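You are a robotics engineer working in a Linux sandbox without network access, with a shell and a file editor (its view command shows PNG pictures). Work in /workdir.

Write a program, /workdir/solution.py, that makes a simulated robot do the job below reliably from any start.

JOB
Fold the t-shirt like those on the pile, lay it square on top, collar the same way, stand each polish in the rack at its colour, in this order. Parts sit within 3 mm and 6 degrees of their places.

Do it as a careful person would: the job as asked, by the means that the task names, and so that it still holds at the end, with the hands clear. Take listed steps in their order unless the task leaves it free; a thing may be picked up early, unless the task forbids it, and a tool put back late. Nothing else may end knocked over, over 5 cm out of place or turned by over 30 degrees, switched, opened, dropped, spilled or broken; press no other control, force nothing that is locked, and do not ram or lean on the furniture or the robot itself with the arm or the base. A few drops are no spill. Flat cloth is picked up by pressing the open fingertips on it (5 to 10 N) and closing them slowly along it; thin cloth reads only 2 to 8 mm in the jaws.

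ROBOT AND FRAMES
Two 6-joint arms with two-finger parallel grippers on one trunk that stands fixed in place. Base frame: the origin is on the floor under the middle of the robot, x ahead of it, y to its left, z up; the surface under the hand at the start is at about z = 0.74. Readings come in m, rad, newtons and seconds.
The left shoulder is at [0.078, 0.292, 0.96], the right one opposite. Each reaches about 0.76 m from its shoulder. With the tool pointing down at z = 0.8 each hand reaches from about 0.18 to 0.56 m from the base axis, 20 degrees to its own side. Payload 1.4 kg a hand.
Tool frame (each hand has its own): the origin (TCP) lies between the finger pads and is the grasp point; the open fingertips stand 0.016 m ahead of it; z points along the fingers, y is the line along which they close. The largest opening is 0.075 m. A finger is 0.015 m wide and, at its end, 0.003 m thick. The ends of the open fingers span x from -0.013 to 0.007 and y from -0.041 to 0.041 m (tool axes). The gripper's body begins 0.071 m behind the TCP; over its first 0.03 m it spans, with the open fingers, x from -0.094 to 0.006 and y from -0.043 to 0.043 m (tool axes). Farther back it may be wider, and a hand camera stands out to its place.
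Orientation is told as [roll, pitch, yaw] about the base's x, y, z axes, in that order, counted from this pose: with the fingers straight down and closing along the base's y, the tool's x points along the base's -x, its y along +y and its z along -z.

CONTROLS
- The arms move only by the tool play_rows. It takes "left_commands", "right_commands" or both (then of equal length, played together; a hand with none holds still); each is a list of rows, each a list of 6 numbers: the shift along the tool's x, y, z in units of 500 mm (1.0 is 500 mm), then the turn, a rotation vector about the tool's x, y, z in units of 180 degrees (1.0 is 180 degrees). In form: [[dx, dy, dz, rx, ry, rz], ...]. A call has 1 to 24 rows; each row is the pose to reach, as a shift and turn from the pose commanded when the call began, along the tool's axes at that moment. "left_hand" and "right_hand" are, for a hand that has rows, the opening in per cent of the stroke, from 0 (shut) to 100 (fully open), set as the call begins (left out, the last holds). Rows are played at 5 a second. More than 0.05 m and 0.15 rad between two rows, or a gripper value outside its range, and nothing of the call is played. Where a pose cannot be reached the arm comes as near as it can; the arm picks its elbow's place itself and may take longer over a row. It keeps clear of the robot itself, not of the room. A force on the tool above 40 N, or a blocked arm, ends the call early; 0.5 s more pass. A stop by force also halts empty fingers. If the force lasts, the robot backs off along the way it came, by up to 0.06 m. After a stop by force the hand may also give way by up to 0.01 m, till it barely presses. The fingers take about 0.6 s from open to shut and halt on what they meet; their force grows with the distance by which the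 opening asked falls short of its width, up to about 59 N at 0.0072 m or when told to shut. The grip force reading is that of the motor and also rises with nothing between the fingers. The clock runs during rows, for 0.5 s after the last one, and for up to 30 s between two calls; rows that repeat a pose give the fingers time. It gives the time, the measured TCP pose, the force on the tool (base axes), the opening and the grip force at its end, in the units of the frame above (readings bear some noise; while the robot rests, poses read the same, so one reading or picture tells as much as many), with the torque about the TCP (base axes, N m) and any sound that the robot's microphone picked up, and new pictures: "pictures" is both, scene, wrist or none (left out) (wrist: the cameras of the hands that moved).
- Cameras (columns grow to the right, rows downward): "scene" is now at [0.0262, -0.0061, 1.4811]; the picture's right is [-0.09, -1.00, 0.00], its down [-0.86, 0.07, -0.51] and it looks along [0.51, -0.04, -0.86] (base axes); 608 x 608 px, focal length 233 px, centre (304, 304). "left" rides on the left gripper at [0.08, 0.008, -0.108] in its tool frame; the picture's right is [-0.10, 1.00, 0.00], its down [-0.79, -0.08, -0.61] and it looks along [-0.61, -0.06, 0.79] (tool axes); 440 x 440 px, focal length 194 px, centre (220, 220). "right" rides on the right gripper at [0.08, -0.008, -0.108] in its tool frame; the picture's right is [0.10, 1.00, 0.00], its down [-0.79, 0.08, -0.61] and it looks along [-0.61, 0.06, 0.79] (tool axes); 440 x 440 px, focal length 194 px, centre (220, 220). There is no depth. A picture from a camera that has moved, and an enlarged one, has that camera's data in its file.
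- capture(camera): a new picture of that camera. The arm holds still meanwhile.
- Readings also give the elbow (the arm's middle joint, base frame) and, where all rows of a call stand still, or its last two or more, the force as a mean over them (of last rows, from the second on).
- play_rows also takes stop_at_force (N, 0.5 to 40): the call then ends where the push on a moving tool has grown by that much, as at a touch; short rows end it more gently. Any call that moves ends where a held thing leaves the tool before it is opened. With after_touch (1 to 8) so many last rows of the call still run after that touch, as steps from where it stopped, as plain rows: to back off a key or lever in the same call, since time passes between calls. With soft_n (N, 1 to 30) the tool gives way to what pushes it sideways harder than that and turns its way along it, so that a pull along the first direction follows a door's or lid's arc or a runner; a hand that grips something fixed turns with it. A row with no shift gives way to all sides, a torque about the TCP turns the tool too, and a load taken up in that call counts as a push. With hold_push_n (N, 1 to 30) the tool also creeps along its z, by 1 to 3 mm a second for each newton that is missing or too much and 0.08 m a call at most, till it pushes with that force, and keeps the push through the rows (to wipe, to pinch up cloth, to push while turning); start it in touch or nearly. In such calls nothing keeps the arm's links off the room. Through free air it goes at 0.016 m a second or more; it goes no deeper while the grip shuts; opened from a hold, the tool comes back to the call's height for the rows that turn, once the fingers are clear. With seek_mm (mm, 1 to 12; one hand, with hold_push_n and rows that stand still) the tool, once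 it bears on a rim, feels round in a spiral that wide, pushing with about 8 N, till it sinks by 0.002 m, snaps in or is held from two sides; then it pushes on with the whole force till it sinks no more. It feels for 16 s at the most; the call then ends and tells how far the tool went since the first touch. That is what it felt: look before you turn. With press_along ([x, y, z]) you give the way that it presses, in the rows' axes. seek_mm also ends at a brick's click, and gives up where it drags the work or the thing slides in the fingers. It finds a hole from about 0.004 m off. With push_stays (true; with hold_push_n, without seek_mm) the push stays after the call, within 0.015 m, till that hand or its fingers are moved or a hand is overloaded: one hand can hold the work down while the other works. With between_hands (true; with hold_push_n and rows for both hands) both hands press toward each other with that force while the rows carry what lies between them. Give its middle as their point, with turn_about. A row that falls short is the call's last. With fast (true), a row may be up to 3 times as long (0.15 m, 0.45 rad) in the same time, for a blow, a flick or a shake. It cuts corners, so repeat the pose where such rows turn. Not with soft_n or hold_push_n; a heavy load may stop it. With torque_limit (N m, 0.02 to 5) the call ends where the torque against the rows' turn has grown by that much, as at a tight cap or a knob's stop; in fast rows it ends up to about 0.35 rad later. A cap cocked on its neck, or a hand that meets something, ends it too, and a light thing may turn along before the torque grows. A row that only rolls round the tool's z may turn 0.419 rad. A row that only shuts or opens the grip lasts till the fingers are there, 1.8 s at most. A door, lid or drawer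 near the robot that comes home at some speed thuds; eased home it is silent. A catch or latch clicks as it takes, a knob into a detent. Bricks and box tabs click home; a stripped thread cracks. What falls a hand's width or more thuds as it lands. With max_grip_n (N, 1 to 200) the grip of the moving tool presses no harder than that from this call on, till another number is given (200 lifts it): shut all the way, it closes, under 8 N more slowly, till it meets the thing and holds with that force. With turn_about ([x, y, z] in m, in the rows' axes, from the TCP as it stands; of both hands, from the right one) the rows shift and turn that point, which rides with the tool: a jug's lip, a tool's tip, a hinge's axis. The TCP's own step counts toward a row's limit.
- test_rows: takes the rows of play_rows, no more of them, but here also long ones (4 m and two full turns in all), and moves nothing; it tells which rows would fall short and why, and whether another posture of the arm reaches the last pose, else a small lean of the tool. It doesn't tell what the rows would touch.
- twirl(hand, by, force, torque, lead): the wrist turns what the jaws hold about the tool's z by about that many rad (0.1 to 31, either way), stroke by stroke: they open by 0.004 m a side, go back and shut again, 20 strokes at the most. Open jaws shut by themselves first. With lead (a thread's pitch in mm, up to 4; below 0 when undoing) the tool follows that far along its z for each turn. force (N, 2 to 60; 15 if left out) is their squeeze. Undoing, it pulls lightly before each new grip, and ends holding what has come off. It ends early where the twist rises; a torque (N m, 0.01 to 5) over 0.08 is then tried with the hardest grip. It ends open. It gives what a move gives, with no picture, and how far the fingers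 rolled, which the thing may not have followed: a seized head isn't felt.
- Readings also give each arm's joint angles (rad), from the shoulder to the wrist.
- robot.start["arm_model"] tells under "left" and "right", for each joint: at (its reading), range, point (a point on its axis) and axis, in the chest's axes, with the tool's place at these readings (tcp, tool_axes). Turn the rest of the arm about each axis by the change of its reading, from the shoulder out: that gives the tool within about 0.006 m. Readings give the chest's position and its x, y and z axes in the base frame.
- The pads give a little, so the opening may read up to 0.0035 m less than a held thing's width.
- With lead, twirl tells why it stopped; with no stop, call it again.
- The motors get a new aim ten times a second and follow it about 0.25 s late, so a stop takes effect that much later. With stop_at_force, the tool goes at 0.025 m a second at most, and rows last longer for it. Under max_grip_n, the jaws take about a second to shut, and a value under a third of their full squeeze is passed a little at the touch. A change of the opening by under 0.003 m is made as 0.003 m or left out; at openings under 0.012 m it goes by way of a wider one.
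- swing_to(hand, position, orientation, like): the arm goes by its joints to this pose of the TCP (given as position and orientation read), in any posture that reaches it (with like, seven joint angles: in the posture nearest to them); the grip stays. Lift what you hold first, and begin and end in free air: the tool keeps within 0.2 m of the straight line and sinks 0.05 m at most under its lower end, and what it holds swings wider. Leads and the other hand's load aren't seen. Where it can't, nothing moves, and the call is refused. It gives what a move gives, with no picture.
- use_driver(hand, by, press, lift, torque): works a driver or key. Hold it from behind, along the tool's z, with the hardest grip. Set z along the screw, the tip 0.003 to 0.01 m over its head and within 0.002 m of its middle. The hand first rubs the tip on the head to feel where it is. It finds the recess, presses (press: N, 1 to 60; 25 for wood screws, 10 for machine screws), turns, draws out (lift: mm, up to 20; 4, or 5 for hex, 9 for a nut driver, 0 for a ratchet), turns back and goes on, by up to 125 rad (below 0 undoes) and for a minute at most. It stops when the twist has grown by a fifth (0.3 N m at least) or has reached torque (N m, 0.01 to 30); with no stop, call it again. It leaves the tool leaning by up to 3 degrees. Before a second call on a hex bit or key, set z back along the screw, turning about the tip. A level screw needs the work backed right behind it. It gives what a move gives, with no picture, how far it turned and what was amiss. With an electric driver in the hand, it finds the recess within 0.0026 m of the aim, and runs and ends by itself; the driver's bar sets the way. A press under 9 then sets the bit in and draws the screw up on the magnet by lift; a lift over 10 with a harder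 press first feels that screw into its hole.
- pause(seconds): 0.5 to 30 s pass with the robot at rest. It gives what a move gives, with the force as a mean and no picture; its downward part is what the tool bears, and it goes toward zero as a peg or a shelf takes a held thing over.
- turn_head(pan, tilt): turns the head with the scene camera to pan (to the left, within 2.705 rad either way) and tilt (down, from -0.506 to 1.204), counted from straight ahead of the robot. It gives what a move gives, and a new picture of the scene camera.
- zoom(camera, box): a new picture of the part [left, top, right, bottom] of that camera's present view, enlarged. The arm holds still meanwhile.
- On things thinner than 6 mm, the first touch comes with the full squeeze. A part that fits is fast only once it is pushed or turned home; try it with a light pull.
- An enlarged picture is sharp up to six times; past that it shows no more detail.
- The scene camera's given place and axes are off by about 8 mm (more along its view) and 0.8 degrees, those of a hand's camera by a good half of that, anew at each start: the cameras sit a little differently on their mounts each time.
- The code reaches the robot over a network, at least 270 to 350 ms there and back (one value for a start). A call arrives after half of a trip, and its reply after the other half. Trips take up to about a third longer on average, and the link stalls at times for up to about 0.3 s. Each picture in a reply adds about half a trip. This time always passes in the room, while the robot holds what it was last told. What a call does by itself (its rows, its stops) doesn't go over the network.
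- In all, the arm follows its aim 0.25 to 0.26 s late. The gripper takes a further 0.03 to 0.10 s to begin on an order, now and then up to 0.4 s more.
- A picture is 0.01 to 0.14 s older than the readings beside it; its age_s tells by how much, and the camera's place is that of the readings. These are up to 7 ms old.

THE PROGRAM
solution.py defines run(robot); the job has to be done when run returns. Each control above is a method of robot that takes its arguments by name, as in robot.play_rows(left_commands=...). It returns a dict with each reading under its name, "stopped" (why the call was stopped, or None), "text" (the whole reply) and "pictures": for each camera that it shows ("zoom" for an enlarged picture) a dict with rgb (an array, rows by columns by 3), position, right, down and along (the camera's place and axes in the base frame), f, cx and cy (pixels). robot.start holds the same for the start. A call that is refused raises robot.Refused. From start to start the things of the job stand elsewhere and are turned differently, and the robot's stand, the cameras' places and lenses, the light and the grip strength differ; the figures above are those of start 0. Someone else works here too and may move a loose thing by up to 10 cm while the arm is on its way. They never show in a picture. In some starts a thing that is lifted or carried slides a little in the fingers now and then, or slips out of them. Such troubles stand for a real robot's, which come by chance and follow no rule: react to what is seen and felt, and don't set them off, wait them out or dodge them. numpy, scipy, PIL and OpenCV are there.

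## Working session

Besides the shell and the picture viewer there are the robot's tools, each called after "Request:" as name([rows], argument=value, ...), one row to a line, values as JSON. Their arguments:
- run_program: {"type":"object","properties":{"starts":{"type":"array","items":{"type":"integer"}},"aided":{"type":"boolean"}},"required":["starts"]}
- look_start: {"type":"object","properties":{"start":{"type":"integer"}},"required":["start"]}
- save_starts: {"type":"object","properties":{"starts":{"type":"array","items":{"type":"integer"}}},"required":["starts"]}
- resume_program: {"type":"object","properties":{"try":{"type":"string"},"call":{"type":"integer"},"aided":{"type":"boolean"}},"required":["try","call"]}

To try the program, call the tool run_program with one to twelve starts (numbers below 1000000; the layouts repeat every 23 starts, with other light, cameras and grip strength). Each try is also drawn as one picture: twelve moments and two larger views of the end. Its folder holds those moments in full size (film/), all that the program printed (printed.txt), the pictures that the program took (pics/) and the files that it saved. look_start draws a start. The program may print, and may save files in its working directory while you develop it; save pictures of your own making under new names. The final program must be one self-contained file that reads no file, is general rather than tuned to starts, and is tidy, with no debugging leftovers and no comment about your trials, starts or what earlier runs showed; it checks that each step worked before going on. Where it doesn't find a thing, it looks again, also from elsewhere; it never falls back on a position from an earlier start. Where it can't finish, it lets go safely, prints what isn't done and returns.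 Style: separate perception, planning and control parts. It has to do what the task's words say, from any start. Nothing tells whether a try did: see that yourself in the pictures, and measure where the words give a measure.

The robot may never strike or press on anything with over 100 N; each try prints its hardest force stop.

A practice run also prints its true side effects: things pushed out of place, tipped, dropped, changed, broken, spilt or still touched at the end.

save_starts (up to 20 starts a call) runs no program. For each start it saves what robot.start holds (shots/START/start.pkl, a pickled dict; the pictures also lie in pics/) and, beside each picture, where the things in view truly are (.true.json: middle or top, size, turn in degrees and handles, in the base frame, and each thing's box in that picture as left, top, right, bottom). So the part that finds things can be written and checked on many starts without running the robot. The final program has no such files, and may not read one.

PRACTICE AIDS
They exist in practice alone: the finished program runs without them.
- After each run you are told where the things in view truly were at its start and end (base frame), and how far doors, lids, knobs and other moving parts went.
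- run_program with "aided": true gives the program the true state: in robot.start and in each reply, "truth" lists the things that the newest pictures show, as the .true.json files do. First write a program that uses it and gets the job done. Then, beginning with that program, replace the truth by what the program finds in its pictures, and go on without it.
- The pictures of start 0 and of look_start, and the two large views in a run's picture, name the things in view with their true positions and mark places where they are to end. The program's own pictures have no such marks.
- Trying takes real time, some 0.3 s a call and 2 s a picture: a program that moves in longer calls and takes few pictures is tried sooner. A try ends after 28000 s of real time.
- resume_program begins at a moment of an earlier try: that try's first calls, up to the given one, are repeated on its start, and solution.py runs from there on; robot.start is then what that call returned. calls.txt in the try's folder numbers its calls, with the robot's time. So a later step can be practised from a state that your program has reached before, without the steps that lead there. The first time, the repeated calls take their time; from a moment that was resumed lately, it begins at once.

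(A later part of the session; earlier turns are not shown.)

View /workdir/start0/pics/000_scene.png

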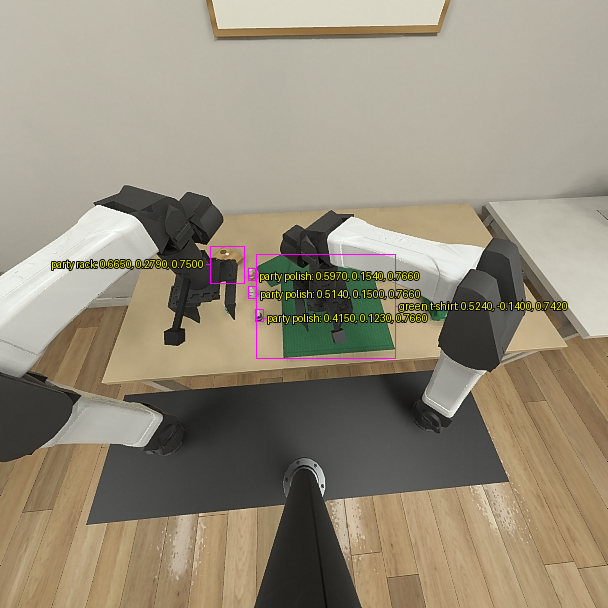

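```bash
cd /workdir && ls runs | grep -E '^02[3-6]' | tr '\n' ' '; python3 pl.py 026 0 1 4 5 7 9 11 21 2>&1 | head -90; ls runs/023_start0 runs/023_start0/film | head -60
```

```text
023_start0 023_start1 023_start11 023_start12 023_start13 023_start14 023_start15 023_start2 023_start4 023_start5 023_start7 023_start9 024_start0 024_start1 024_start2 024_start9 025_start0 025_start1 025_start11 025_start13 025_start14 025_start15 025_start2 025_start21 025_start5 025_start6 025_start7 025_start9 026_start0 026_start1 026_start11 026_start21 026_start4 026_start5 026_start7 026_start9 == 0
s86  f  0 u  54 [180, 4, -44] plan    7,  50, -20 low    3,  39, -19 t-l    3,   3,   1 [1 4 2]
s86  f -6 u -52 [180, 0, -36] plan    1, 103,  48 low    8,  68,  33 t-l  -70,  45,  33 [ -9  11 -15] R
s180 f -5 u -27 [180, 4, 0] plan  -30, -42,  19 low   -1,  -4,   2 t-l  -78,  11,  50 [-42 -20   3]
s355 f  8 u -32 [180, 4, 0] plan   18,  98,  15 low   21,  74,   7 t-l  -77,   7,  51  F
s86  f -1 u   4 [180, -13, 0] plan  -25,   8,  -0 low  -12,   3,  -2 t-l  -85,  10,  52 [-25   9 -17]
s355 f  1 u -32 [180, 4, 0] plan    6,  22,   6 low   10,  39,   6 t-l  -85,   0,  52 [ 0  5 -2]
s180 f  4 u  20 [180, 11, 0] plan  -25, -81, -26 low  -11,-119, -26 t-l  -83,  29,  52 [-3 -6 -3]
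s270 f -5 u  53 [90, 30, -10] plan   48, -61, -25 low    9, -20,  -2 t-l  -49, -12,  27 [ 4 -5 -3]
s270 f  0 u  41 [90, 30, 0] plan   23, -75, -23 low   30, -91,  -9 t-l  -45,  -3,  23 [ 1 -4 -2]
== 1
s86  f -3 u -50 [180, 4, -28] plan    1,  90,  36 low   -8,  89,  38 t-l  -21,  25,   7 [-4 10 -7] R
s180 f -4 u -27 [180, 4, 0] plan  -48, -37,  22 low  -54, -31,  15 t-l  -26,  15,   9 [-8  0  1]
s355 f  5 u -32 [180, 4, 0] plan   68, 146,  35 low   78, 159,  39 t-l  -35,   4,   7 [-1 10  0]
s180 f 10 u  20 [180, 11, 0] plan  -23, -93, -37 low  -40,-100, -30 t-l  -20,  18,   8 [-6  0 -2]
s355 f  7 u  22 [180, 11, 0] plan   28,  32, -16 low   18,  25,  -5 t-l  -17,  22,   6  F
s180 f  2 u   8 [180, 11, 0] plan  -21, -25,  -3 low  -18, -21,   2 t-l  -20,  18,   2 [-4 -7  1]
s270 f  2 u  50 [90, 30, 0] plan   43, -64, -29 low   29, -48, -24 t-l   -9,   9,  -5 [-1 -5 -2]
s270 f  3 u  30 [180, 11, 0] plan    7, -82, -27 low   -7, -83, -32 t-l   -2,  18,  -6 [-4 -6 -2]
s355 f -5 u -46 [-90, 30, 0] plan   11,  -5,   5 low   15,  -5,   4 t-l   -3,  16,  -7 [ 3 -6  2]
== 4
s86  f -1 u -42 [180, 4, -44] plan    3, 111,  36 low    0, 108,  36 t-l    1,   1,   4 [-4 11 -6]
s86  f -1 u -41 [180, -6, -44] plan  -60,  86,  33 low  -68,  76,  38 t-l    0,   7,   4 [-7  8 -3]
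s355 f -5 u -22 [180, 4, 0] plan   41,  75,  20 low   54,  85,  19 t-l  -11,   5,   4 [ 0  8 -2]
s180 f  7 u  20 [180, 11, 0] plan  -25, -80, -30 low  -31, -81, -26 t-l   -2,   2,   3 [-7 -5 -2]
s355 f  5 u  22 [180, 11, 0] plan   28,  29, -14 low   33,  29,  -9 t-l   -4,   3,   2 [1 8 0]
s270 f-10 u  51 [90, 30, 10] plan   40,-109, -29 low   38, -96, -33 t-l   -5,  -2,   2 [-3 -6 -3]
s270 f -6 u  30 [180, 11, 0] plan  -17,-120, -24 low  -19,-129, -25 t-l    0,   7,   0 [-5 -5 -2]
== 5
s86  f -9 u -38 [180, 0, -44] plan   34, 132,  55 low   21, 105,  56 t-l    1,   3,   4 [-4  8 -6]
s86  f -1 u -48 [180, -6, -44] plan  -85,  85,  44 low  -78,  70,  47 t-l   -5,   6,   5 [-6  5 -2]
s355 f  0 u -17 [180, 4, 0] plan   11,  39,   5 low   22,  55,   6 t-l  -10,   4,   5 [2 6 1]
s355 f  8 u  22 [180, 11, 0] plan   24,  67, -30 low    8,  88, -22 t-l    1,   4,   6 [4 1 2]
s270 f  1 u  30 [180, 11, 0] plan   73,-117, -61 low   72,-113, -62 t-l   -1,   7,   5 [ 0 -6 -2]
s270 f  4 u  10 [180, 11, 0] plan  -44,-226, -27 low  -54,-206, -26 t-l    0,  -2,   3 [-4 -6 -1]
s355 f  2 u -21 [90, 30, 0] plan    9,  -6,   1 low    6,  -3,   0 t-l   -1,  -2,   3 [ 12 -11   2]
== 7
s86  f -1 u -20 [180, -13, -28] plan  -59, 110,  20 low  -64,  94,  26 t-l   -1,   9,   3 [-11  14  -6]
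s355 f -5 u -25 [180, 4, 0] plan   71, 104,  32 low   85, 114,  29 t-l  -14,   4,   4 [-3  8 -2]
s180 f 10 u  20 [180, 11, 0] plan  -45,-105, -46 low  -55,-102, -40 t-l   -5,   7,   2 [-7 -3 -3]
s270 f-11 u  36 [90, 30, -10] plan   40,-116, -14 low   40,-104, -15 t-l   -5,   3,   2 [ 1 -2 -1]
== 9
s86  f  1 u -47 [180, -6, -44] plan   10,  97,  33 low   20,  59,  27 t-l   -7,  18,  14 [ -7  13 -20]
s86  f  6 u  52 [180, -6, -44] plan   -7,  26, -12 low  -14,  33, -14 t-l    2,  29,  13 [-1  5 -1]
s86  f  4 u -62 [180, 0, -44] plan  -38,  87,  37 low  -37,  77,  33 t-l  -69,  35,  35 [-13  10 -19] R
s180 f -5 u -27 [180, 4, 0] plan  -16, -28,  10 low   -1,  -2,   2 t-l  -77,  10,  44 [-22 -15   0]
s355 f  6 u -32 [180, 4, 0] plan   11,  48,  12 low   18,  69,  13 t-l  -75,  -8,  44 [ 4 16  0]
s355 f  8 u  22 [180, 11, 0] plan   25,  66, -34 low    1,   2,  -2 t-l  -49,  83,  10  F F
s270 f -3 u  31 [180, 11, 20] plan   65, -98, -22 low   14, -24,  -8 t-l   -5,  12, -11 [ 3 -8 -2]
s270 f  2 u  19 [180, 11, 20] plan   23,-115, -19 low   24,-105, -30 t-l    0,   7, -10 [-2 -9 -1]
s270 f  4 u   3 [180, 11, 10] plan  -23,-121,  -8 low  -20,-117, -18 t-l    1,   7,  -9 [-4 -5 -1] F
s270 f -4 u -51 [180, 11, 10] plan   -8, -16,   8 low   -3,  -9,   2 t-l   -1,   5,  -6 [-3 -3  1]
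s86  f -5 u -25 [180, 11, -36] plan    5,   9,   3 low    4,   4,   3 t-l    0,   7,  -7 [ 0  6 -4]
== 11
s355 f 12 u  45 [-90, 23, 0] plan   62,  25, -33 low   71,  19, -30 t-l    2,  -3,   3 [4 0 1]
s86  f  6 u   6 [180, 0, -44] plan   -1,  40,  -5 low   -1,  35,  -4 t-l    3,   6,   1 [-1 10 -2]
s86  f  7 u -63 [180, 0, -44] plan  -42, 112,  43 low  -77, 122,  55 t-l   -4,   8,   4 [-7 12 -9] R
s86  f -5 u -35 [180, -20, 0] plan  -62,  38,  28 low  -58,  41,  29 t-l  -16,   4,   3 [-10   5  -2]
s180 f  5 u  15 [180, 11, 0] plan  -41,-136, -26 low  -54,-132, -23 t-l   -6,   3,   1 [ 3 -6  1]
s355 f -1 u  22 [180, 11, 0] plan   37,  36, -13 low   42,  39, -13 t-l   -8,   4,   1 [12  9  1]
s270 f -3 u  15 [90, 30, -10] plan   50, -63,  -6 low   44, -55,  -6 t-l   -6,   1,   0 [12 -4  2]
s270 f -1 u   9 [90, 30, 0] plan   47, -72,  -5 low   17, -21,  -3 t-l   -2,  -8,  -2 [ 46 -46   5]
s270 f -1 u   4 [90, 30, 0] plan   24, -42,  -1 low   15, -22,   0 t-l   -2,  -8,  -2  F
s270 f -4 u  10 [90, 30, 0] plan    9, -18,  -0 low   14, -27,   0 t-l   -2,  -7,  -2 [ 7 -8  2]
== 21
s86  f -4 u -35 [180, 0, 0] plan  -15,  86,  37 low  -18,  81,  32 t-l    3,   4,   4 [-4  8  1]
s355 f -8 u -32 [180, 4, 0] plan   69,  68,  49 low   87,  79,  45 t-l   -4,   3,   3 [1 5 2]
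s180 f  6 u  20 [180, 11, 0] plan  -74,-108, -55 low  -76, -97, -44 t-l   -3,  -1,   1 [-12  -1   0]
s86  f  1 u  40 [180, 11, 0] plan   -6,  11,  -5 low   -8,  14,  -1 t-l   -3,  -1,   1 [-3  2  2] F
s270 f  1 u  30 [180, 11, 0] plan   22, -80, -30 low   17, -82, -32 t-l   -2,   3,   2 [ 0 -4  0]
runs/023_start0:
a_half.png
calls.txt
film
film.png
log.txt
pics
printed.txt
record.pkl
solution.py

runs/023_start0/film:
00_0s.png
01_11s.png
02_25s.png
03_35s.png
04_48s.png
05_63s.png
06_77s.png
07_92s.png
08_105s.png
09_119s.png
10_135s.png
11_145s.png
```

```bash
cd /workdir && cat mont.py; cat keys.py; for s in 0 1 2 4 5 7 9 11 12 13 14 15; do echo $s $(ls runs/023_start$s/*.png 2>/dev/null | xargs -n1 basename | tr '\n' ' '); done
```

```text
import sys
from PIL import Image, ImageDraw
import os
def mont(files,out,cols=3,size=None):
    ims=[Image.open(f).convert('RGB') for f in files]
    if size: ims=[i.resize((size,int(size*i.height/i.width)),Image.LANCZOS) for i in ims]
    w=max(i.width for i in ims);h=max(i.height for i in ims)
    rows=(len(ims)+cols-1)//cols
    M=Image.new('RGB',(w*min(cols,len(ims)),h*rows))
    for k,(i,f) in enumerate(zip(ims,files)):
        ImageDraw.Draw(i).text((3,3),f.replace('runs/','').replace('pics/',''),fill=(255,0,0))
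        M.paste(i,(k%cols*w,k//cols*h))
    M.save(out)
if __name__=='__main__':
    mont(sys.argv[3:],'/workdir/m.png',int(sys.argv[1]),int(sys.argv[2]) or None)
import pickle,glob
K={int(f.split('/')[-2]):pickle.load(open(f,'rb'))['left_position'][:2] for f in glob.glob('/workdir/shots/*/start.pkl')}
print('KEYS='+repr(K))
0 a_half.png film.png
1 a_half.png b_staged.png c_laid.png d_end.png film.png
2 a_half.png b_staged.png c_laid.png film.png
4 a_half.png b_staged.png c_laid.png d_end.png film.png
5 a_half.png b_staged.png c_laid.png film.png
7 a_half.png b_staged.png c_laid.png d_end.png film.png
9 a_half.png film.png
11 a_half.png b_staged.png c_laid.png d_end.png film.png
12 a_half.png b_staged.png c_laid.png d_end.png film.png
13 a_half.png b_staged.png film.png
14 a_half.png b_staged.png film.png
15 a_half.png b_staged.png c_laid.png d_end.png film.png
```

```bash
cd /workdir && python3 mont.py 4 400 runs/023_start{1,2,4,5,7,11,12,15}/c_laid.png && cp m.png m1.png && python3 mont.py 4 400 runs/023_start{1,4,7,11,12,15}/d_end.png runs/023_start{1,4}/b_staged.png; cat runs/023_start4/printed.txt | head -30
```

```text
(no output)
```

View /workdir/m1.png

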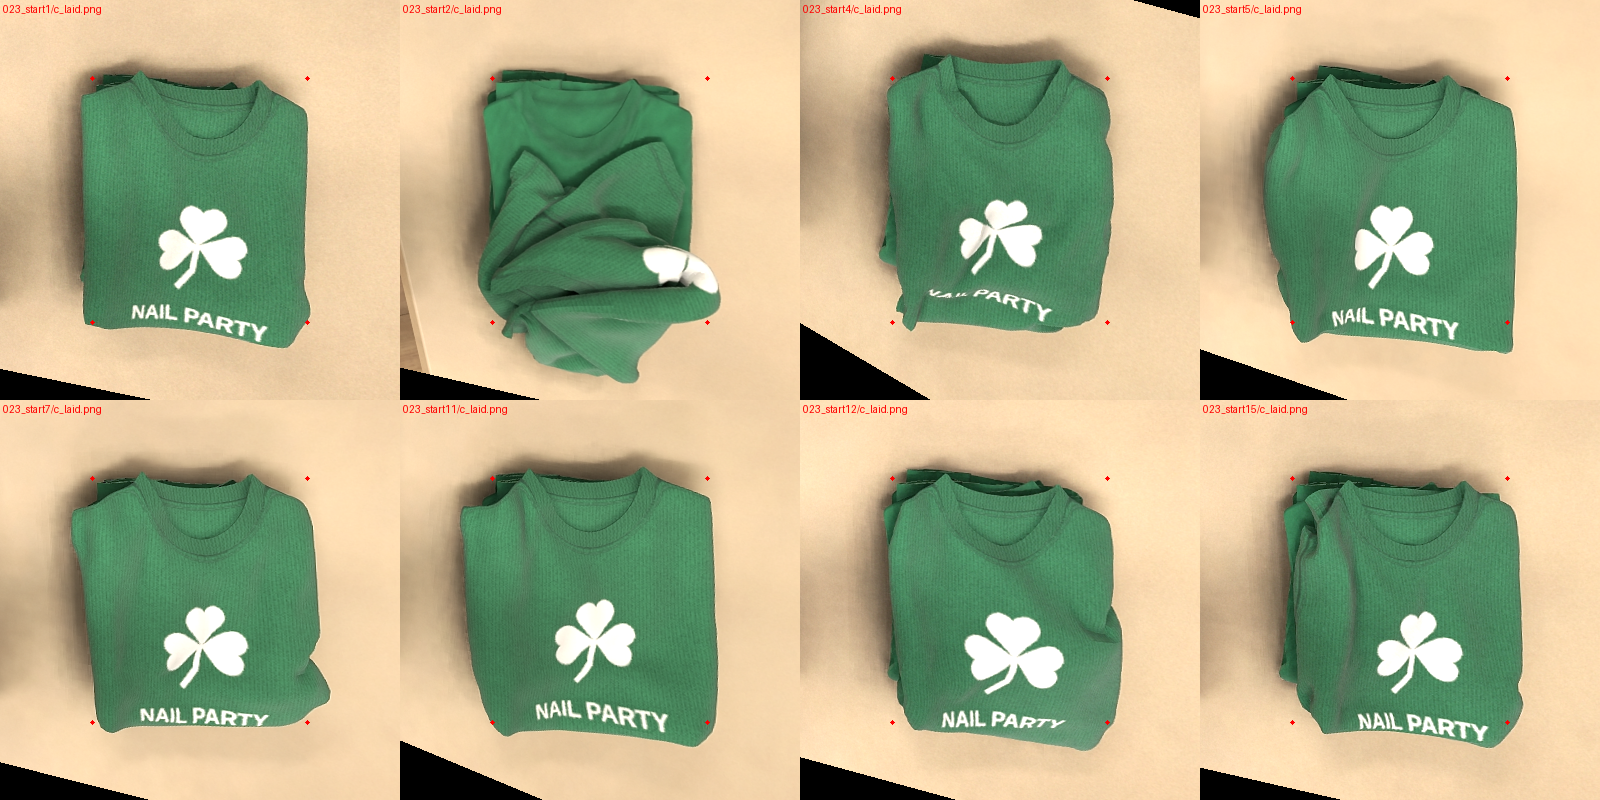

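View /workdir/m.png

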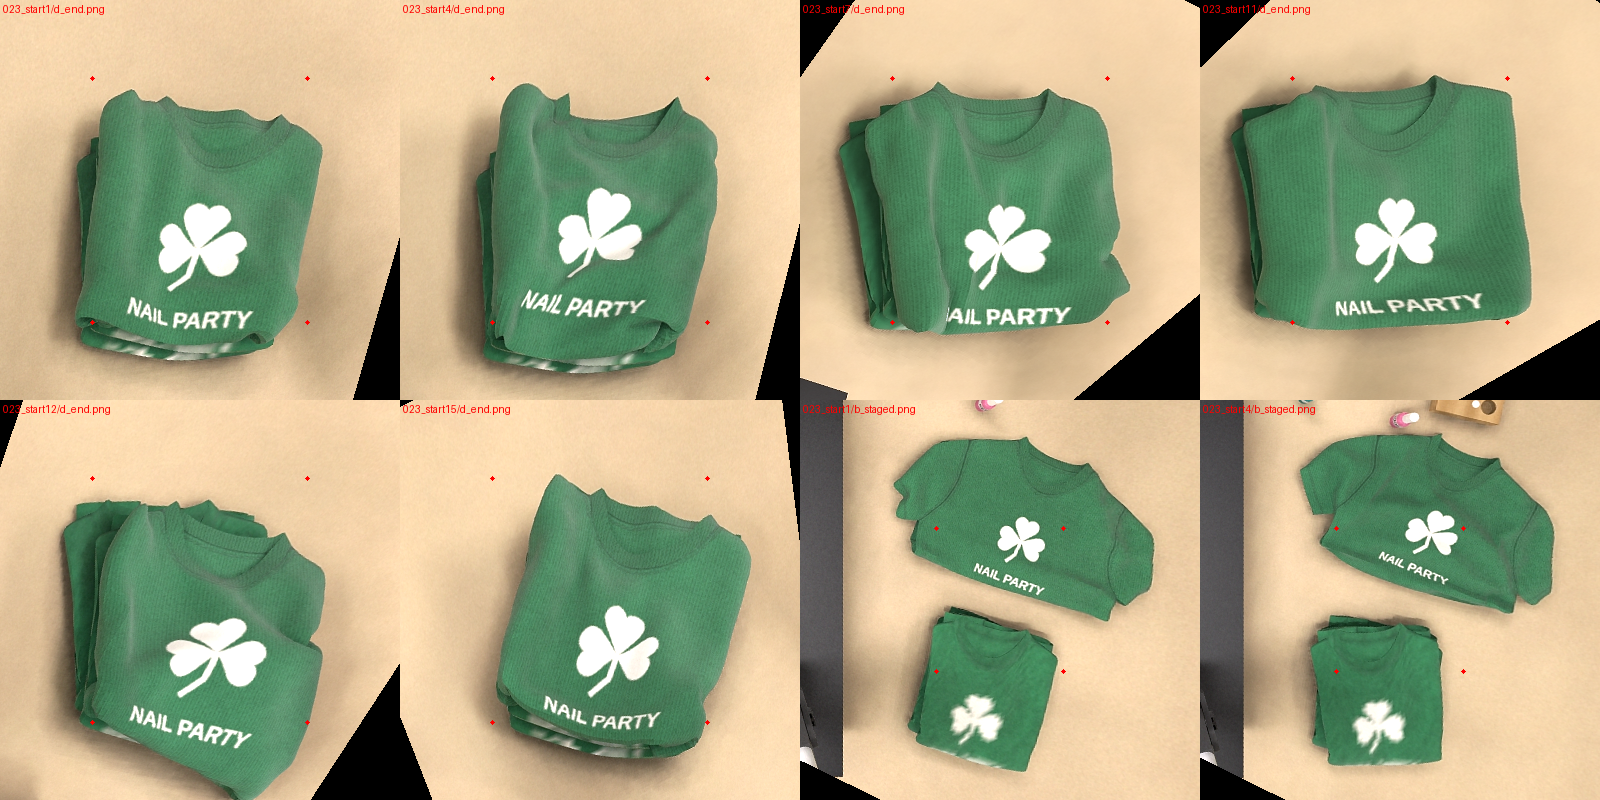

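View /workdir/runs/023_start1/film.png

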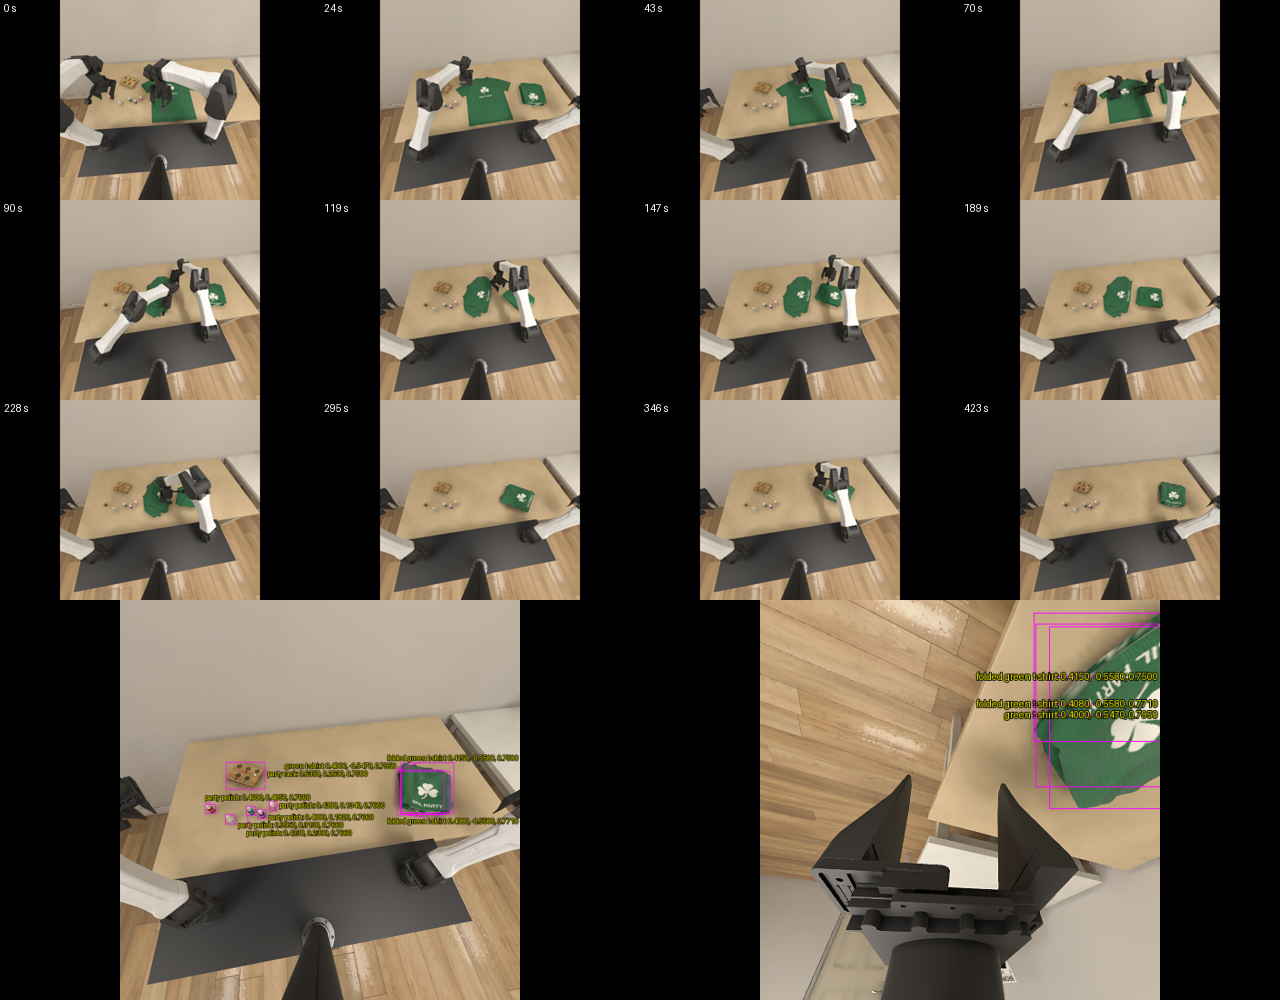

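```bash
cd /workdir && grep -n -A12 'PLAN' runs/026_start0/log.txt | cut -c1-210 | sed -n 14,28p; echo; grep -n -A12 'PLAN' runs/026_start9/log.txt | cut -c1-210 | sed -n 1,42p
```

```text
--
94:PLAN 0.423 0.527 0.64 9 86.0 -6 -0.052 [180.   0. -36.   0.] [ 0.4807 -0.4175 33.9009]
95- 129.7 push:1037 r24 p [ 0.489 -0.648  0.854] err [-2  2  2] rot [0 0 0] F [-3  5 -1] gap 0.0 41 
96- 131.7 push:1037 r5 p [ 0.491 -0.678  0.766] err [1 0 6] rot [0 0 0] F [ 5 -8 -2] gap 0.0 41 
97- 133.2 push:1039 r3 p [ 0.5   -0.648  0.744] err [-1 -3 -1] rot [0 0 0] F [ 5 -8 -4] gap 0.0 41 
98- 136.2 shove:908 r11 p [ 0.597 -0.496  0.76 ] err [  9 -11  16] rot [-2 -3 -1] F [-4  1  3] gap 0.0 40 
99-SHORT [ -9.1  10.6 -15.3] [9.4 0.  0. ]
100- 137.2 shove:913 r1 p [ 0.599 -0.491  0.761] err [ 10 -15  16] rot [-2 -3 -1] F [ 8 -8  1] gap 0.0 41 
101- 138.5 push:1042 r6 p [ 0.616 -0.507  0.773] err [ 11   8 -92] rot [5 5 1] F [-5  4  7] gap 0.0 41 
102-    TEXT ['right hand out of reach, approached as far as the arm can: row 2 (row 2: the arm is stretched; short by 0.004 m and 0.0 rad)']
103- 143.5 find_pile:1027 r21 p [ 0.449 -0.384  0.911] err [ -2  -1 -23] rot [-1  3 -1] F [6 0 1] gap 0.0 41 
104- 144.6 find_pile:1027 r1 p [ 0.449 -0.384  0.911] err [ -2  -1 -23] rot [ 0  3 -1] F [3 0 0] gap 0.0 41 
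105-   truth [0.414, -0.411, 0.771] 50.0
106-   truth [0.484, -0.456, 0.75] 17.0
--

80:PLAN 0.568 0.659 0.823 9 86.0 1 -0.047 [180.     -6.    -44.      0.004] [ 0.5348 -0.4834 14.0436]
81- 109.1 push:1037 r24 p [ 0.526 -0.71   0.857] err [1 1 5] rot [0 0 0] F [-8 10  0] gap 0.0 38 
82- 111.1 push:1037 r5 p [ 0.524 -0.741  0.765] err [ 1 -2  4] rot [0 0 0] F [-5  7  3] gap 0.0 37 
83- 112.6 push:1039 r3 p [ 0.534 -0.714  0.748] err [-2 -7  3] rot [-1  0  0] F [ 2 -5 -1] gap 0.0 37 
84- 115.3 shove:908 r9 p [ 0.62  -0.597  0.766] err [  7 -13  20] rot [-2 -2 -1] F [ 0 -1  2] gap 0.0 37 
85-SHORT [ -7.3  12.7 -20.1] [9.9 0.  0. ]
86- 116.3 shove:913 r1 p [ 0.623 -0.59   0.766] err [  8 -15  20] rot [-2 -3 -1] F [ 4 -4  0] gap 0.0 37 
87- 118.5 push:1042 r6 p [ 0.62  -0.62   0.866] err [ 2 -1  0] rot [0 0 0] F [ 1 -1  0] gap 0.0 37 
88- 124.2 find_pile:1027 r24 p [ 0.491 -0.43   0.931] err [-1  1 -3] rot [0 0 0] F [7 0 1] gap 0.0 37 
89- 125.3 find_pile:1027 r1 p [ 0.491 -0.43   0.931] err [-1  1 -3] rot [0 0 0] F [ 2 -1  1] gap 0.0 38 
90-   truth [0.537, -0.499, 0.771] 19.0
91-   truth [0.544, -0.517, 0.75] 5.0
92-PILE F(0.5351,-0.4968,19.3) expected F(0.5348,-0.4834,14.0) 0.9805647730827332
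93:PLAN inf 0.803 0.861 9 86.0 6 0.052 [180.     -6.    -44.      0.004] [ 0.5281 -0.4709  7.0552]
94- 132.4 push:1037 r24 p [ 0.537 -0.647  0.826] err [3 2 2] rot [0 0 0] F [  9 -12  -2] gap 0.0 37 
95- 133.7 push:1037 r2 p [ 0.535 -0.649  0.764] err [1 1 3] rot [0 0 0] F [ 2 -3  1] gap 0.0 38 
96- 135.2 push:1039 r3 p [ 0.525 -0.624  0.747] err [ 0 -8  1] rot [-1  0  0] F [ 5 -9 -2] gap 0.0 37 
97- 137.1 shove:908 r5 p [ 0.494 -0.59   0.746] err [ 1 -5  1] rot [-1  0  0] F [ 2 -4 -1] gap 0.0 38 
98-SHORT [-1.2  4.6 -0.6] [4.2 0.  0. ]
99- 138.2 shove:913 r1 p [ 0.491 -0.587  0.746] err [ 1 -4  0] rot [-1  0  0] F [ 3 -5 -2] gap 0.0 37 
100- 140.4 push:1042 r6 p [ 0.497 -0.617  0.861] err [ 2  4 -5] rot [0 0 0] F [-5  6 -1] gap 0.0 37 
101- 146.1 find_pile:1027 r24 p [ 0.481 -0.42   0.926] err [ 0  0 -1] rot [0 0 0] F [2 0 0] gap 0.0 37 
102- 147.3 find_pile:1027 r1 p [ 0.483 -0.413  0.933] err [ 1 -1 -1] rot [0 0 0] F [10  0  3] gap 0.0 37 
103- 148.4 find_pile:1027 r1 p [ 0.483 -0.412  0.932] err [ 1  0 -2] rot [0 0 0] F [1 0 0] gap 0.0 37 
104-   truth [0.532, -0.455, 0.771] 4.0
105-   truth [0.53, -0.484, 0.75] -9.0
--
107:PLAN inf 0.57 0.681 9 86.0 4 -0.062 [180.   0. -44.   0.] [ 0.4928 -0.3658 42.0993]
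108- 155.2 push:1037 r24 p [ 0.599 -0.583  0.856] err [0 2 3] rot [0 0 0] F [-10   8   0] gap 0.0 37 
109- 156.9 push:1037 r4 p [ 0.604 -0.599  0.761] err [2 0 1] rot [0 0 0] F [-5  5  2] gap 0.0 37 
110- 158.4 push:1039 r3 p [ 0.609 -0.577  0.756] err [  7 -14  10] rot [-2 -2 -1] F [ 6 -6 -1] gap 0.0 37 
111- 161.3 shove:908 r10 p [ 0.629 -0.421  0.764] err [ 13 -10  18] rot [-1 -3 -1] F [-3  0  3] gap 0.0 37 
112-SHORT [-13.    9.7 -18.7] [11.9  0.   0. ]
113- 162.4 shove:913 r1 p [ 0.627 -0.412  0.764] err [ 14 -12  19] rot [-1 -4 -1] F [ 6 -5  1] gap 0.0 37 
114- 163.8 push:1042 r6 p [ 0.641 -0.428  0.757] err [   3   11 -107] rot [1 7 1] F [-3  1  4] gap 0.0 37 
115-    TEXT ['right hand out of reach, approached as far as the arm can: row 2 (row 2: the arm is stretched; short by 0.008 m and 0.0 rad)']
116- 169.1 find_pile:1027 r22 p [ 0.458 -0.337  0.923] err [ -1  -1 -11] rot [ 0  2 -1] F [5 1 1] gap 0.0 37 
117- 170.2 find_pile:1027 r1 p [ 0.458 -0.337  0.922] err [ -1  -1 -12] rot [ 0  2 -1] F [2 0 0] gap 0.0 37 
118-   truth [0.424, -0.372, 0.771] 59.0
119-   truth [0.493, -0.407, 0.75] 24.0
--
126:PLAN 0.44 0.344 0.449 9 180.0 -5 -0.027 [180.      4.      0.     -0.002] [ 0.4033 -0.3981 69.5043]
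```

```bash
cd /workdir && for s in 0 1 9 11 21; do echo == $s; grep -B4 -A1 'stopped' runs/026_start$s/log.txt | grep -v truth | cut -c1-200; done | head -70
```

```text
== 0
PLAN 0.288 0.399 0.451 9 -5.0 8 -0.032 [180.      4.      0.     -0.002] [ 0.4194 -0.3508 84.3656]
 167.0 push:1037 r24 p [ 0.355 -0.594  0.843] err [ -8  -1 -13] rot [-1  3 -1] F [-6  9 -1] gap 74.9 0 
 168.6 push:1037 r4 p [ 0.349 -0.606  0.748] err [-13  -1 -11] rot [-1  3 -1] F [-2  4  2] gap 74.9 0 
 170.0 push:1039 r3 p [ 0.361 -0.596  0.74 ] err [-17 -23  -3] rot [-4  3 -2] F [-1 -6  5] gap 74.9 0 
 171.7 shove:908 r9 p [ 0.374 -0.586  0.74 ] err [ -55 -112   -3] rot [ -6   2 -15] F [ 1  0 -1] gap 74.9 0 stopped in row 4 (right hand): the force on the tool passed its limit at 40 N (the readings 
    TEXT ['stopped in row 4 (right hand): the force on the tool passed its limit at 40 N (the readings are from after the stop); the commanded pose is now the measured one']
 173.9 push:1042 r7 p [ 0.416 -0.513  0.857] err [-5 -2 -7] rot [0 1 0] F [-1  1 -2] gap 74.9 0 
== 1
PLAN 0.535 0.486 0.568 9 -5.0 7 0.022 [180.     11.      0.     -0.005] [ 0.4082 -0.3996 39.2221]
 179.9 push:1037 r24 p [ 0.269 -0.517  0.86 ] err [-1 -3 -1] rot [0 0 0] F [-1  3  0] gap 74.9 0 
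 182.0 push:1037 r6 p [ 0.263 -0.543  0.761] err [ 1 -5  1] rot [0 0 0] F [-1  3  2] gap 74.9 0 
 183.4 push:1039 r3 p [ 0.283 -0.52   0.744] err [-1 -9 -1] rot [-1  0  0] F [ 0 -4 -1] gap 74.9 0 
 185.5 shove:908 r6 p [ 0.291 -0.476  0.744] err [ -4 -26  -1] rot [-2  0  3] F [0 0 1] gap 74.9 0 stopped in row 6 (right hand): the force on the tool passed its limit at 40 N (the readings are from 
    TEXT ['stopped in row 6 (right hand): the force on the tool passed its limit at 40 N (the readings are from after the stop); the commanded pose is now the measured one']
 187.4 push:1042 r5 p [ 0.265 -0.467  0.862] err [-1  3 -3] rot [0 0 0] F [-2  3 -2] gap 74.9 0 
== 9
PLAN inf 0.741 0.763 9 -5.0 8 0.022 [180.     11.      0.     -0.005] [ 0.4548 -0.2796 48.9788]
 216.0 push:1037 r24 p [ 0.37  -0.484  0.852] err [-6  0 -5] rot [-1  1  0] F [0 0 0] gap 75.0 0 
 217.8 push:1037 r4 p [ 0.369 -0.497  0.758] err [-7 -2 -2] rot [-1  1  0] F [ 3 -3  0] gap 75.0 0 
 219.3 push:1039 r3 p [ 0.38  -0.477  0.744] err [ -3 -17  -1] rot [-3  0 -1] F [ 1 -5  3] gap 75.0 0 
 221.2 shove:908 r8 p [ 0.37  -0.441  0.747] err [ 19 -92   3] rot [-5 -1 19] F [ 3 -3  0] gap 75.0 0 stopped in row 6 (right hand): the force on the tool passed its limit at 40 N (the readings are fr
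    TEXT ['stopped in row 6 (right hand): the force on the tool passed its limit at 40 N (the readings are from after the stop); the commanded pose is now the measured one']
 222.8 push:1042 r7 p [ 0.343 -0.401  0.745] err [  16  -28 -119] rot [-2  0  8] F [-1  1  0] gap 75.0 0 stopped in row 4 (right hand): the force on the tool passed its limit at 40 N (the readings are
    TEXT ['stopped in row 4 (right hand): the force on the tool passed its limit at 40 N (the readings are from after the stop); the commanded pose is now the measured one']
 228.6 find_pile:1027 r24 p [ 0.37  -0.304  0.884] err [ 0  2 -1] rot [0 0 0] F [-2  0 -1] gap 75.0 0 
--
PILE F(0.5480,-0.4592,-10.3) expected F(0.5402,-0.4637,0.0) 0.9790967106819153
PLAN 0.306 0.411 0.521 9 270.0 4 0.003 [180.     11.     10.     -0.005] [  0.5252  -0.5805 -18.5999]
 262.8 push:1037 r7 p [ 0.582 -0.327  0.764] err [ 4 -3  4] rot [0 0 0] F [-12  -1   2] gap 0.0 42 
 264.5 push:1039 r3 p [ 0.577 -0.338  0.743] err [ 5 20 -2] rot [0 0 0] F [0 0 0] gap 0.0 42 stopped in row 3 (right hand): the force on the tool passed its limit at 40 N (the readings are from after 
    TEXT ['stopped in row 3 (right hand): the force on the tool passed its limit at 40 N (the readings are from after the stop); the commanded pose is now the measured one']
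 267.5 shove:908 r11 p [ 0.568 -0.479  0.746] err [4 5 1] rot [ 1 -1  0] F [-3  1  0] gap 0.0 42 
== 11
PILE F(0.4618,-0.5322,32.0) expected F(0.4858,-0.5739,31.5) 0.9787738919258118
PLAN 0.222 0.333 0.502 9 270.0 -1 0.004 [90.    30.     0.    -0.005] [ 0.4862 -0.5738 31.396 ]
 256.2 push:1037 r9 p [ 0.381 -0.42   0.759] err [-5  0 -1] rot [1 2 0] F [-1  0  2] gap 0.0 42 
 257.7 push:1039 r3 p [ 0.396 -0.447  0.744] err [-9  3 -2] rot [1 2 0] F [-6  2  3] gap 0.0 41 
 259.5 shove:908 r6 p [ 0.408 -0.463  0.746] err [-22  29   0] rot [1 2 1] F [ 3 -1  0] gap 0.0 0 stopped in row 5 (right hand): the force on the tool passed its limit at 40 N (the readings are from a
    TEXT ['stopped in row 5 (right hand): the force on the tool passed its limit at 40 N (the readings are from after the stop); the commanded pose is now the measured one']
 261.4 push:1042 r5 p [ 0.408 -0.464  0.859] err [-3 -3 -6] rot [1 1 0] F [ 2  0 -2] gap 0.0 0 
== 21
PILE F(0.3420,-0.4391,31.1) expected F(0.3405,-0.4445,21.9) 0.9821260571479797
PLAN inf 0.302 0.407 9 86.0 1 0.04 [180.     11.      0.     -0.005] [ 0.3365 -0.4279 26.3507]
 160.5 push:1037 r20 p [ 0.374 -0.589  0.758] err [ 1  0 -1] rot [0 0 0] F [-10  11   1] gap 74.9 0 
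 161.9 push:1039 r3 p [ 0.371 -0.585  0.743] err [ 13 -29  -1] rot [0 0 0] F [-2  2  0] gap 74.9 0 stopped in row 3 (right hand): the force on the tool passed its limit at 40 N (the readings are from 
    TEXT ['stopped in row 3 (right hand): the force on the tool passed its limit at 40 N (the readings are from after the stop); the commanded pose is now the measured one']
 163.5 shove:908 r4 p [ 0.345 -0.548  0.743] err [ 3 -2 -1] rot [-1  0  0] F [-1  2  1] gap 74.9 0 
```

```bash
cd /workdir && grep -n -i 'drag' sol025.py | head; sed -n '/def shove/,/def look/p' sol025.py; sed -n '/    def push(self/,/def slide_pile/p' sol025.py; python3 pl.py 025 0 1 5 7 9 11 13 14 2>&1 | cut -c1-120 | head -60
```

```text
635:        self.drag, self.random = 3.4 if loaded else 2.4, np.random.default_rng(0)
762:                    at_height(self.drag * travel / sweep * unit(normals + slant), 0.0), Frame(there, there[2]))
1046:        pusher.drag = getattr(self, 'drag', pusher.drag)
1151:        f.calibrate(); f.find_shirt(); f.fold_in_half(); f.drag = 2.4; f.fetch_pile()
    def shove(self, hand, poses, forces):
        """Goes through poses against these forces (N), and makes up for what the arm lags behind."""
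        model, lag, half = self.models[hand], np.zeros(3), (len(poses) + 1) // 2
        for part in (range(half), range(half, len(poses)), [-1], [-1]):
            aims = [model.pressing((poses[i][0] + lag, poses[i][1]), forces[i]) for i in part]
            if not self.follow({hand: aims}, 0.025):
                return
            short = poses[part[-1]][0] - self.pose(hand)[0]
            log('SHORT', (1000 * short).round(1), (1000 * lag).round(1))
            if part[-1] in (-1, len(poses) - 1) and length(short) < 0.0025:
                return
            lag = np.clip(lag + 0.8 * short, -0.02, 0.02)

    def look(self, hand, pose=None):
    def push(self, push):
        model = self.arms.models["right"]
        self.arms.travel({"right": model.nearest(*raised(push.before, 0.11))}, 0.0, max_grip_n=20,
                         then={"right": [raised(push.before, 0.015)]})
        self.arms.follow({"right": [push.before, push.poses[0]]}, 0.02)
        self.arms.shove("right", push.poses, push.forces)
        RECORD[-1][3]['push'] = push, self.pile, self.plan
        self.arms.follow({"right": [push.after, model.nearest(*raised(push.after, 0.12))]}, 0.035)

    def slide_pile(self, berth, loaded):
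== 0
s90  f -1 u  79 [180, 0, -44] plan   -1,  30,  -7 low   -1,  15,  -9 t-l    3,   2,   1 [-1  0 -4]
s90  f-19 u -96 [180, -13, -44] plan  -71, 202,  84 low    7,  21,  11 t-l   81,  57, 156 [2 0 0]
s270 f 18 u  18 [180, 12, -20] plan    7,  72, -11 low    5,  34,   1 t-l   91,  82, 145 [-10   4 -12]
s90  f  3 u  80 [180, 0, 44] plan -177,-132, -57 low  -51, -19, -24 t-l   13,  28,  84 [-4  0 -6]
s180 f-12 u -56 [180, 12, 0] plan  -19, -31,   8 low    0,  -4,   1 t-l    7,   8,  95 [ 1  1 -1]
s0   f 21 u -57 [180, 12, -28] plan  -32, 162,   4 low  -28, 150,  14 t-l    2,  14,  91 [-1 -1 -3]
s180 f 12 u  75 [180, 20, 10] plan  -23,-138, -40 low   -5, -22,  -8 t-l  -16, -13,  71 [0 1 0]
s0   f 10 u  59 [180, 20, 0] plan    7,  17,  -4 low    2,   1,   0 t-l  -14,  -5,  67 [ 1 -1 -2]
s270 f -6 u  97 [180, 20, -10] plan   87,-181, -51 low   35, -45, -35 t-l  -25, -57,  39 [ -4   1 -11]
s270 f  9 u -54 [180, 20, 0] plan   11, -82,   9 low   10, -33,   6 t-l  -20, -58,  38  F F
s270 f  5 u -39 [180, 20, 0] plan    5, -47,   4 low    5, -15,   2 t-l  -17, -59,  39  F
s270 f  3 u -26 [180, 20, 0] plan    3, -31,   2 low    6, -18,   1 t-l  -16, -61,  39 [-13   6 -11]
== 1
s90  f-28 u -89 [180, -6, -36] plan  -23, 221,  92 low    3,   8,   8 t-l    0,  25,  30 [ 0  1 -1]
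s180 f-22 u -58 [180, 5, 28] plan  -93, -25,  28 low   -7,   1,   6 t-l  -33, -10,  61 [2 0 0]
s0   f 13 u -64 [180, 12, -28] plan   22, 218,  22 low   10, 171,  22 t-l  -32,  23,  68 [-5  5 -5]
s0   f  0 u  63 [180, 12, 0] plan    1,  16,  -3 low    5,   8,  -1 t-l  -33,  22,  68 [ 0 -1 -1]
s180 f 26 u  57 [180, 12, 36] plan  -73,-240, -83 low    3, -32, -17 t-l  -49,   0,  46 [ -4   9 -14] F
s180 f  6 u  57 [180, 20, 28] plan  -33, -39, -10 low  -43, -40, -10 t-l  -43,  14,  46 [ -4   6 -13]
s270 f 16 u  87 [180, 20, 0] plan   75,-132, -51 low   12, -31, -24 t-l  -42,  -3,  30 [ -2   2 -13]
s0   f -5 u -54 [180, 20, 0] plan   50,  -1,   9 low    7,   3,   2 t-l   -8,   3,  42 [-1 -1  0]
s270 f 12 u  71 [180, 20, 0] plan   20, -92, -25 low    2, -31, -18 t-l  -10, -25,  23 [-5  1 -6]
s0   f-34 u -36 [-90, 39, 0] plan   23, -30,  10 low    8,  -1,   0 t-l    3, -35,  30 [ 0  1 -1]
== 5
s270 f -2 u -71 [180, 12, 0] plan   -9, -16,   4 low   -5, -11,   6 t-l    0,  -9,   2 [2 0 1]
s90  f-19 u -97 [180, -13, -44] plan  -46, 247, 105 low   12,   8,  17 t-l   -3,  34,  51 [ 0  0 -2]
s180 f-23 u -57 [180, 12, 20] plan  -66, -39,  22 low   -3,   0,   4 t-l  -31,   0,  76 [ 0  0 -1]
s0   f 18 u -57 [180, 12, -36] plan  -19, 227,  10 low    5, 201,   3 t-l  -31,  27,  76 [ 0  0 -2]
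s180 f-19 u  -1 [180, 12, 0] plan  -25, -40,   5 low   -1,  -2,   2 t-l  -40,  -4,  82 [2 2 0]
s0   f 12 u -26 [180, 12, 0] plan   -2,  27,  -0 low    1,   6,   0 t-l  -40,  19,  83 [-1 -1 -3]
s0   f 26 u  58 [180, 20, 0] plan  -10,  84, -26 low    0,  12, -14 t-l  -27,  56,  65 [ 0 -2  0]
s0   f  8 u  56 [180, 20, 0] plan    9,  14,  -3 low    1,   1,  -1 t-l  -19,  62,  61 [ 0 -2  0]
s270 f -7 u  95 [180, 20, 28] plan   11,-297, -75 low    4, -24, -22 t-l  -29, -29,  -8 [0 2 0]
s0   f-17 u -16 [90, 39, -10] plan   47, -69,  12 low   52, -28,  14 t-l  -16, -38,  -5 [-2  0 -1]
s270 f  8 u -12 [180, 20, 20] plan  -51,-136,  -1 low  -48,-108,  -8 t-l  -19, -35,  -5 [ -5   2 -10] F
s270 f  3 u -66 [180, 20, 0] plan  -12, -20,   4 low  -17, -42,  14 t-l  -11, -29,  -5 [ 2  1 -1]
== 7
s180 f-19 u -57 [180, 5, 20] plan  -87, -26,  25 low  -54, -40,  31 t-l    8,  -3,   3 [ 1  1 -2]
s0   f 10 u -61 [180, 12, -20] plan   51, 251,  28 low    7, 232,  49 t-l   11,   0,   3 [ 1 -2  0]
s180 f 18 u  57 [180, 12, 0] plan   23, -51, -15 low    6, -32, -12 t-l    7,  -4,   0 [-1  0 -2]
s0   f-20 u  70 [180, 12, 0] plan   24,  55,  -4 low   25,  46,  -6 t-l    2,  -6,   0 [-2  0  0]
s180 f 18 u  54 [180, 20, 10] plan  -26,-156, -41 low  -23, -44, -25 t-l  -14, -24, -13 [3 0 3]
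s270 f-13 u  73 [180, 20, -28] plan   57,-143, -21 low   80,-132, -50 t-l  -32,  -6, -12 [ 0  0 -1]
s90  f -5 u -33 [180, 12, -36] plan    6,  53,   6 low    0,  51,   8 t-l  -31, -10, -12 [ 1 -1  2]
s270 f-20 u -60 [90, 39, -10] plan   -9, -74,  20 low    8, -31,  17 t-l  -23, -19,  -7 [-2  1 -1]
s180 f 31 u -58 [180, 5, 28] plan  -24, -34,  -1 low  -38, -44,   0 t-l  -22, -18,  -7 [-1  0 -4]
s0   f  8 u   7 [180, 20, 0] plan   15,   9,  -1 low    1,   0,   0 t-l  -17, -16,  -7 [0 0 1]
== 9
s270 f-34 u  75 [180, 12, 36] plan  -62, -47,  -1 low  -54, -44,  -3 t-l    2,  -6,   3 [ 2  2 -2]
s90  f-14 u -80 [180, -20, -44] plan  -69, 283,  99 low   53, 165,  81 t-l  -58,  23,  70 [ 3  0 -1]
s90  f 19 u  82 [180, 5, 44] plan  -48, -47, -22 low   -8, -25, -10 t-l  -78,  36,  50 [  0   6 -16]
s0   f 16 u  18 [180, 12, -20] plan  -25,  96, -14 low    6,  19,  -7 t-l  -74,  92,  33 [ 0 -2 -1]
s90  f-14 u -60 [180, -20, -10] plan  -35,  18,   9 low   -5,   1,   3 t-l -116,  91,  48 [2 0 1]
s0   f  0 u  56 [180, 12, 0] plan    1,  18,  -3 low    0,   0,   0 t-l -114, 102,  45 [ 0 -1 -2]
s0   f 16 u  57 [180, 20, 0] plan   -1,  99, -26 low    0,   0,   0 t-l -102, 167,   8 [-1  0 -1]
s270 f  6 u  62 [180, 20, 28] plan  115,-291, -69 low  -25, -38, -23 t-l  -60, 139, -84 [2 2 3]
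s0   f 18 u  57 [-90, 39, 0] plan   49,  29, -15 low   47,   7, -13 t-l  -54, 152, -56 [-1 -2 -1]
s270 f  4 u  92 [180, 20, 36] plan   -3, -88, -25 low  -46, -73, -36 t-l   50, 152, -47 [ -4   3 -11]
s90  f -5 u -66 [180, 20, -36] plan    8,  11,   3 low    7,   6,   3 t-l   43, 152, -49 [-1 -1  1]
```

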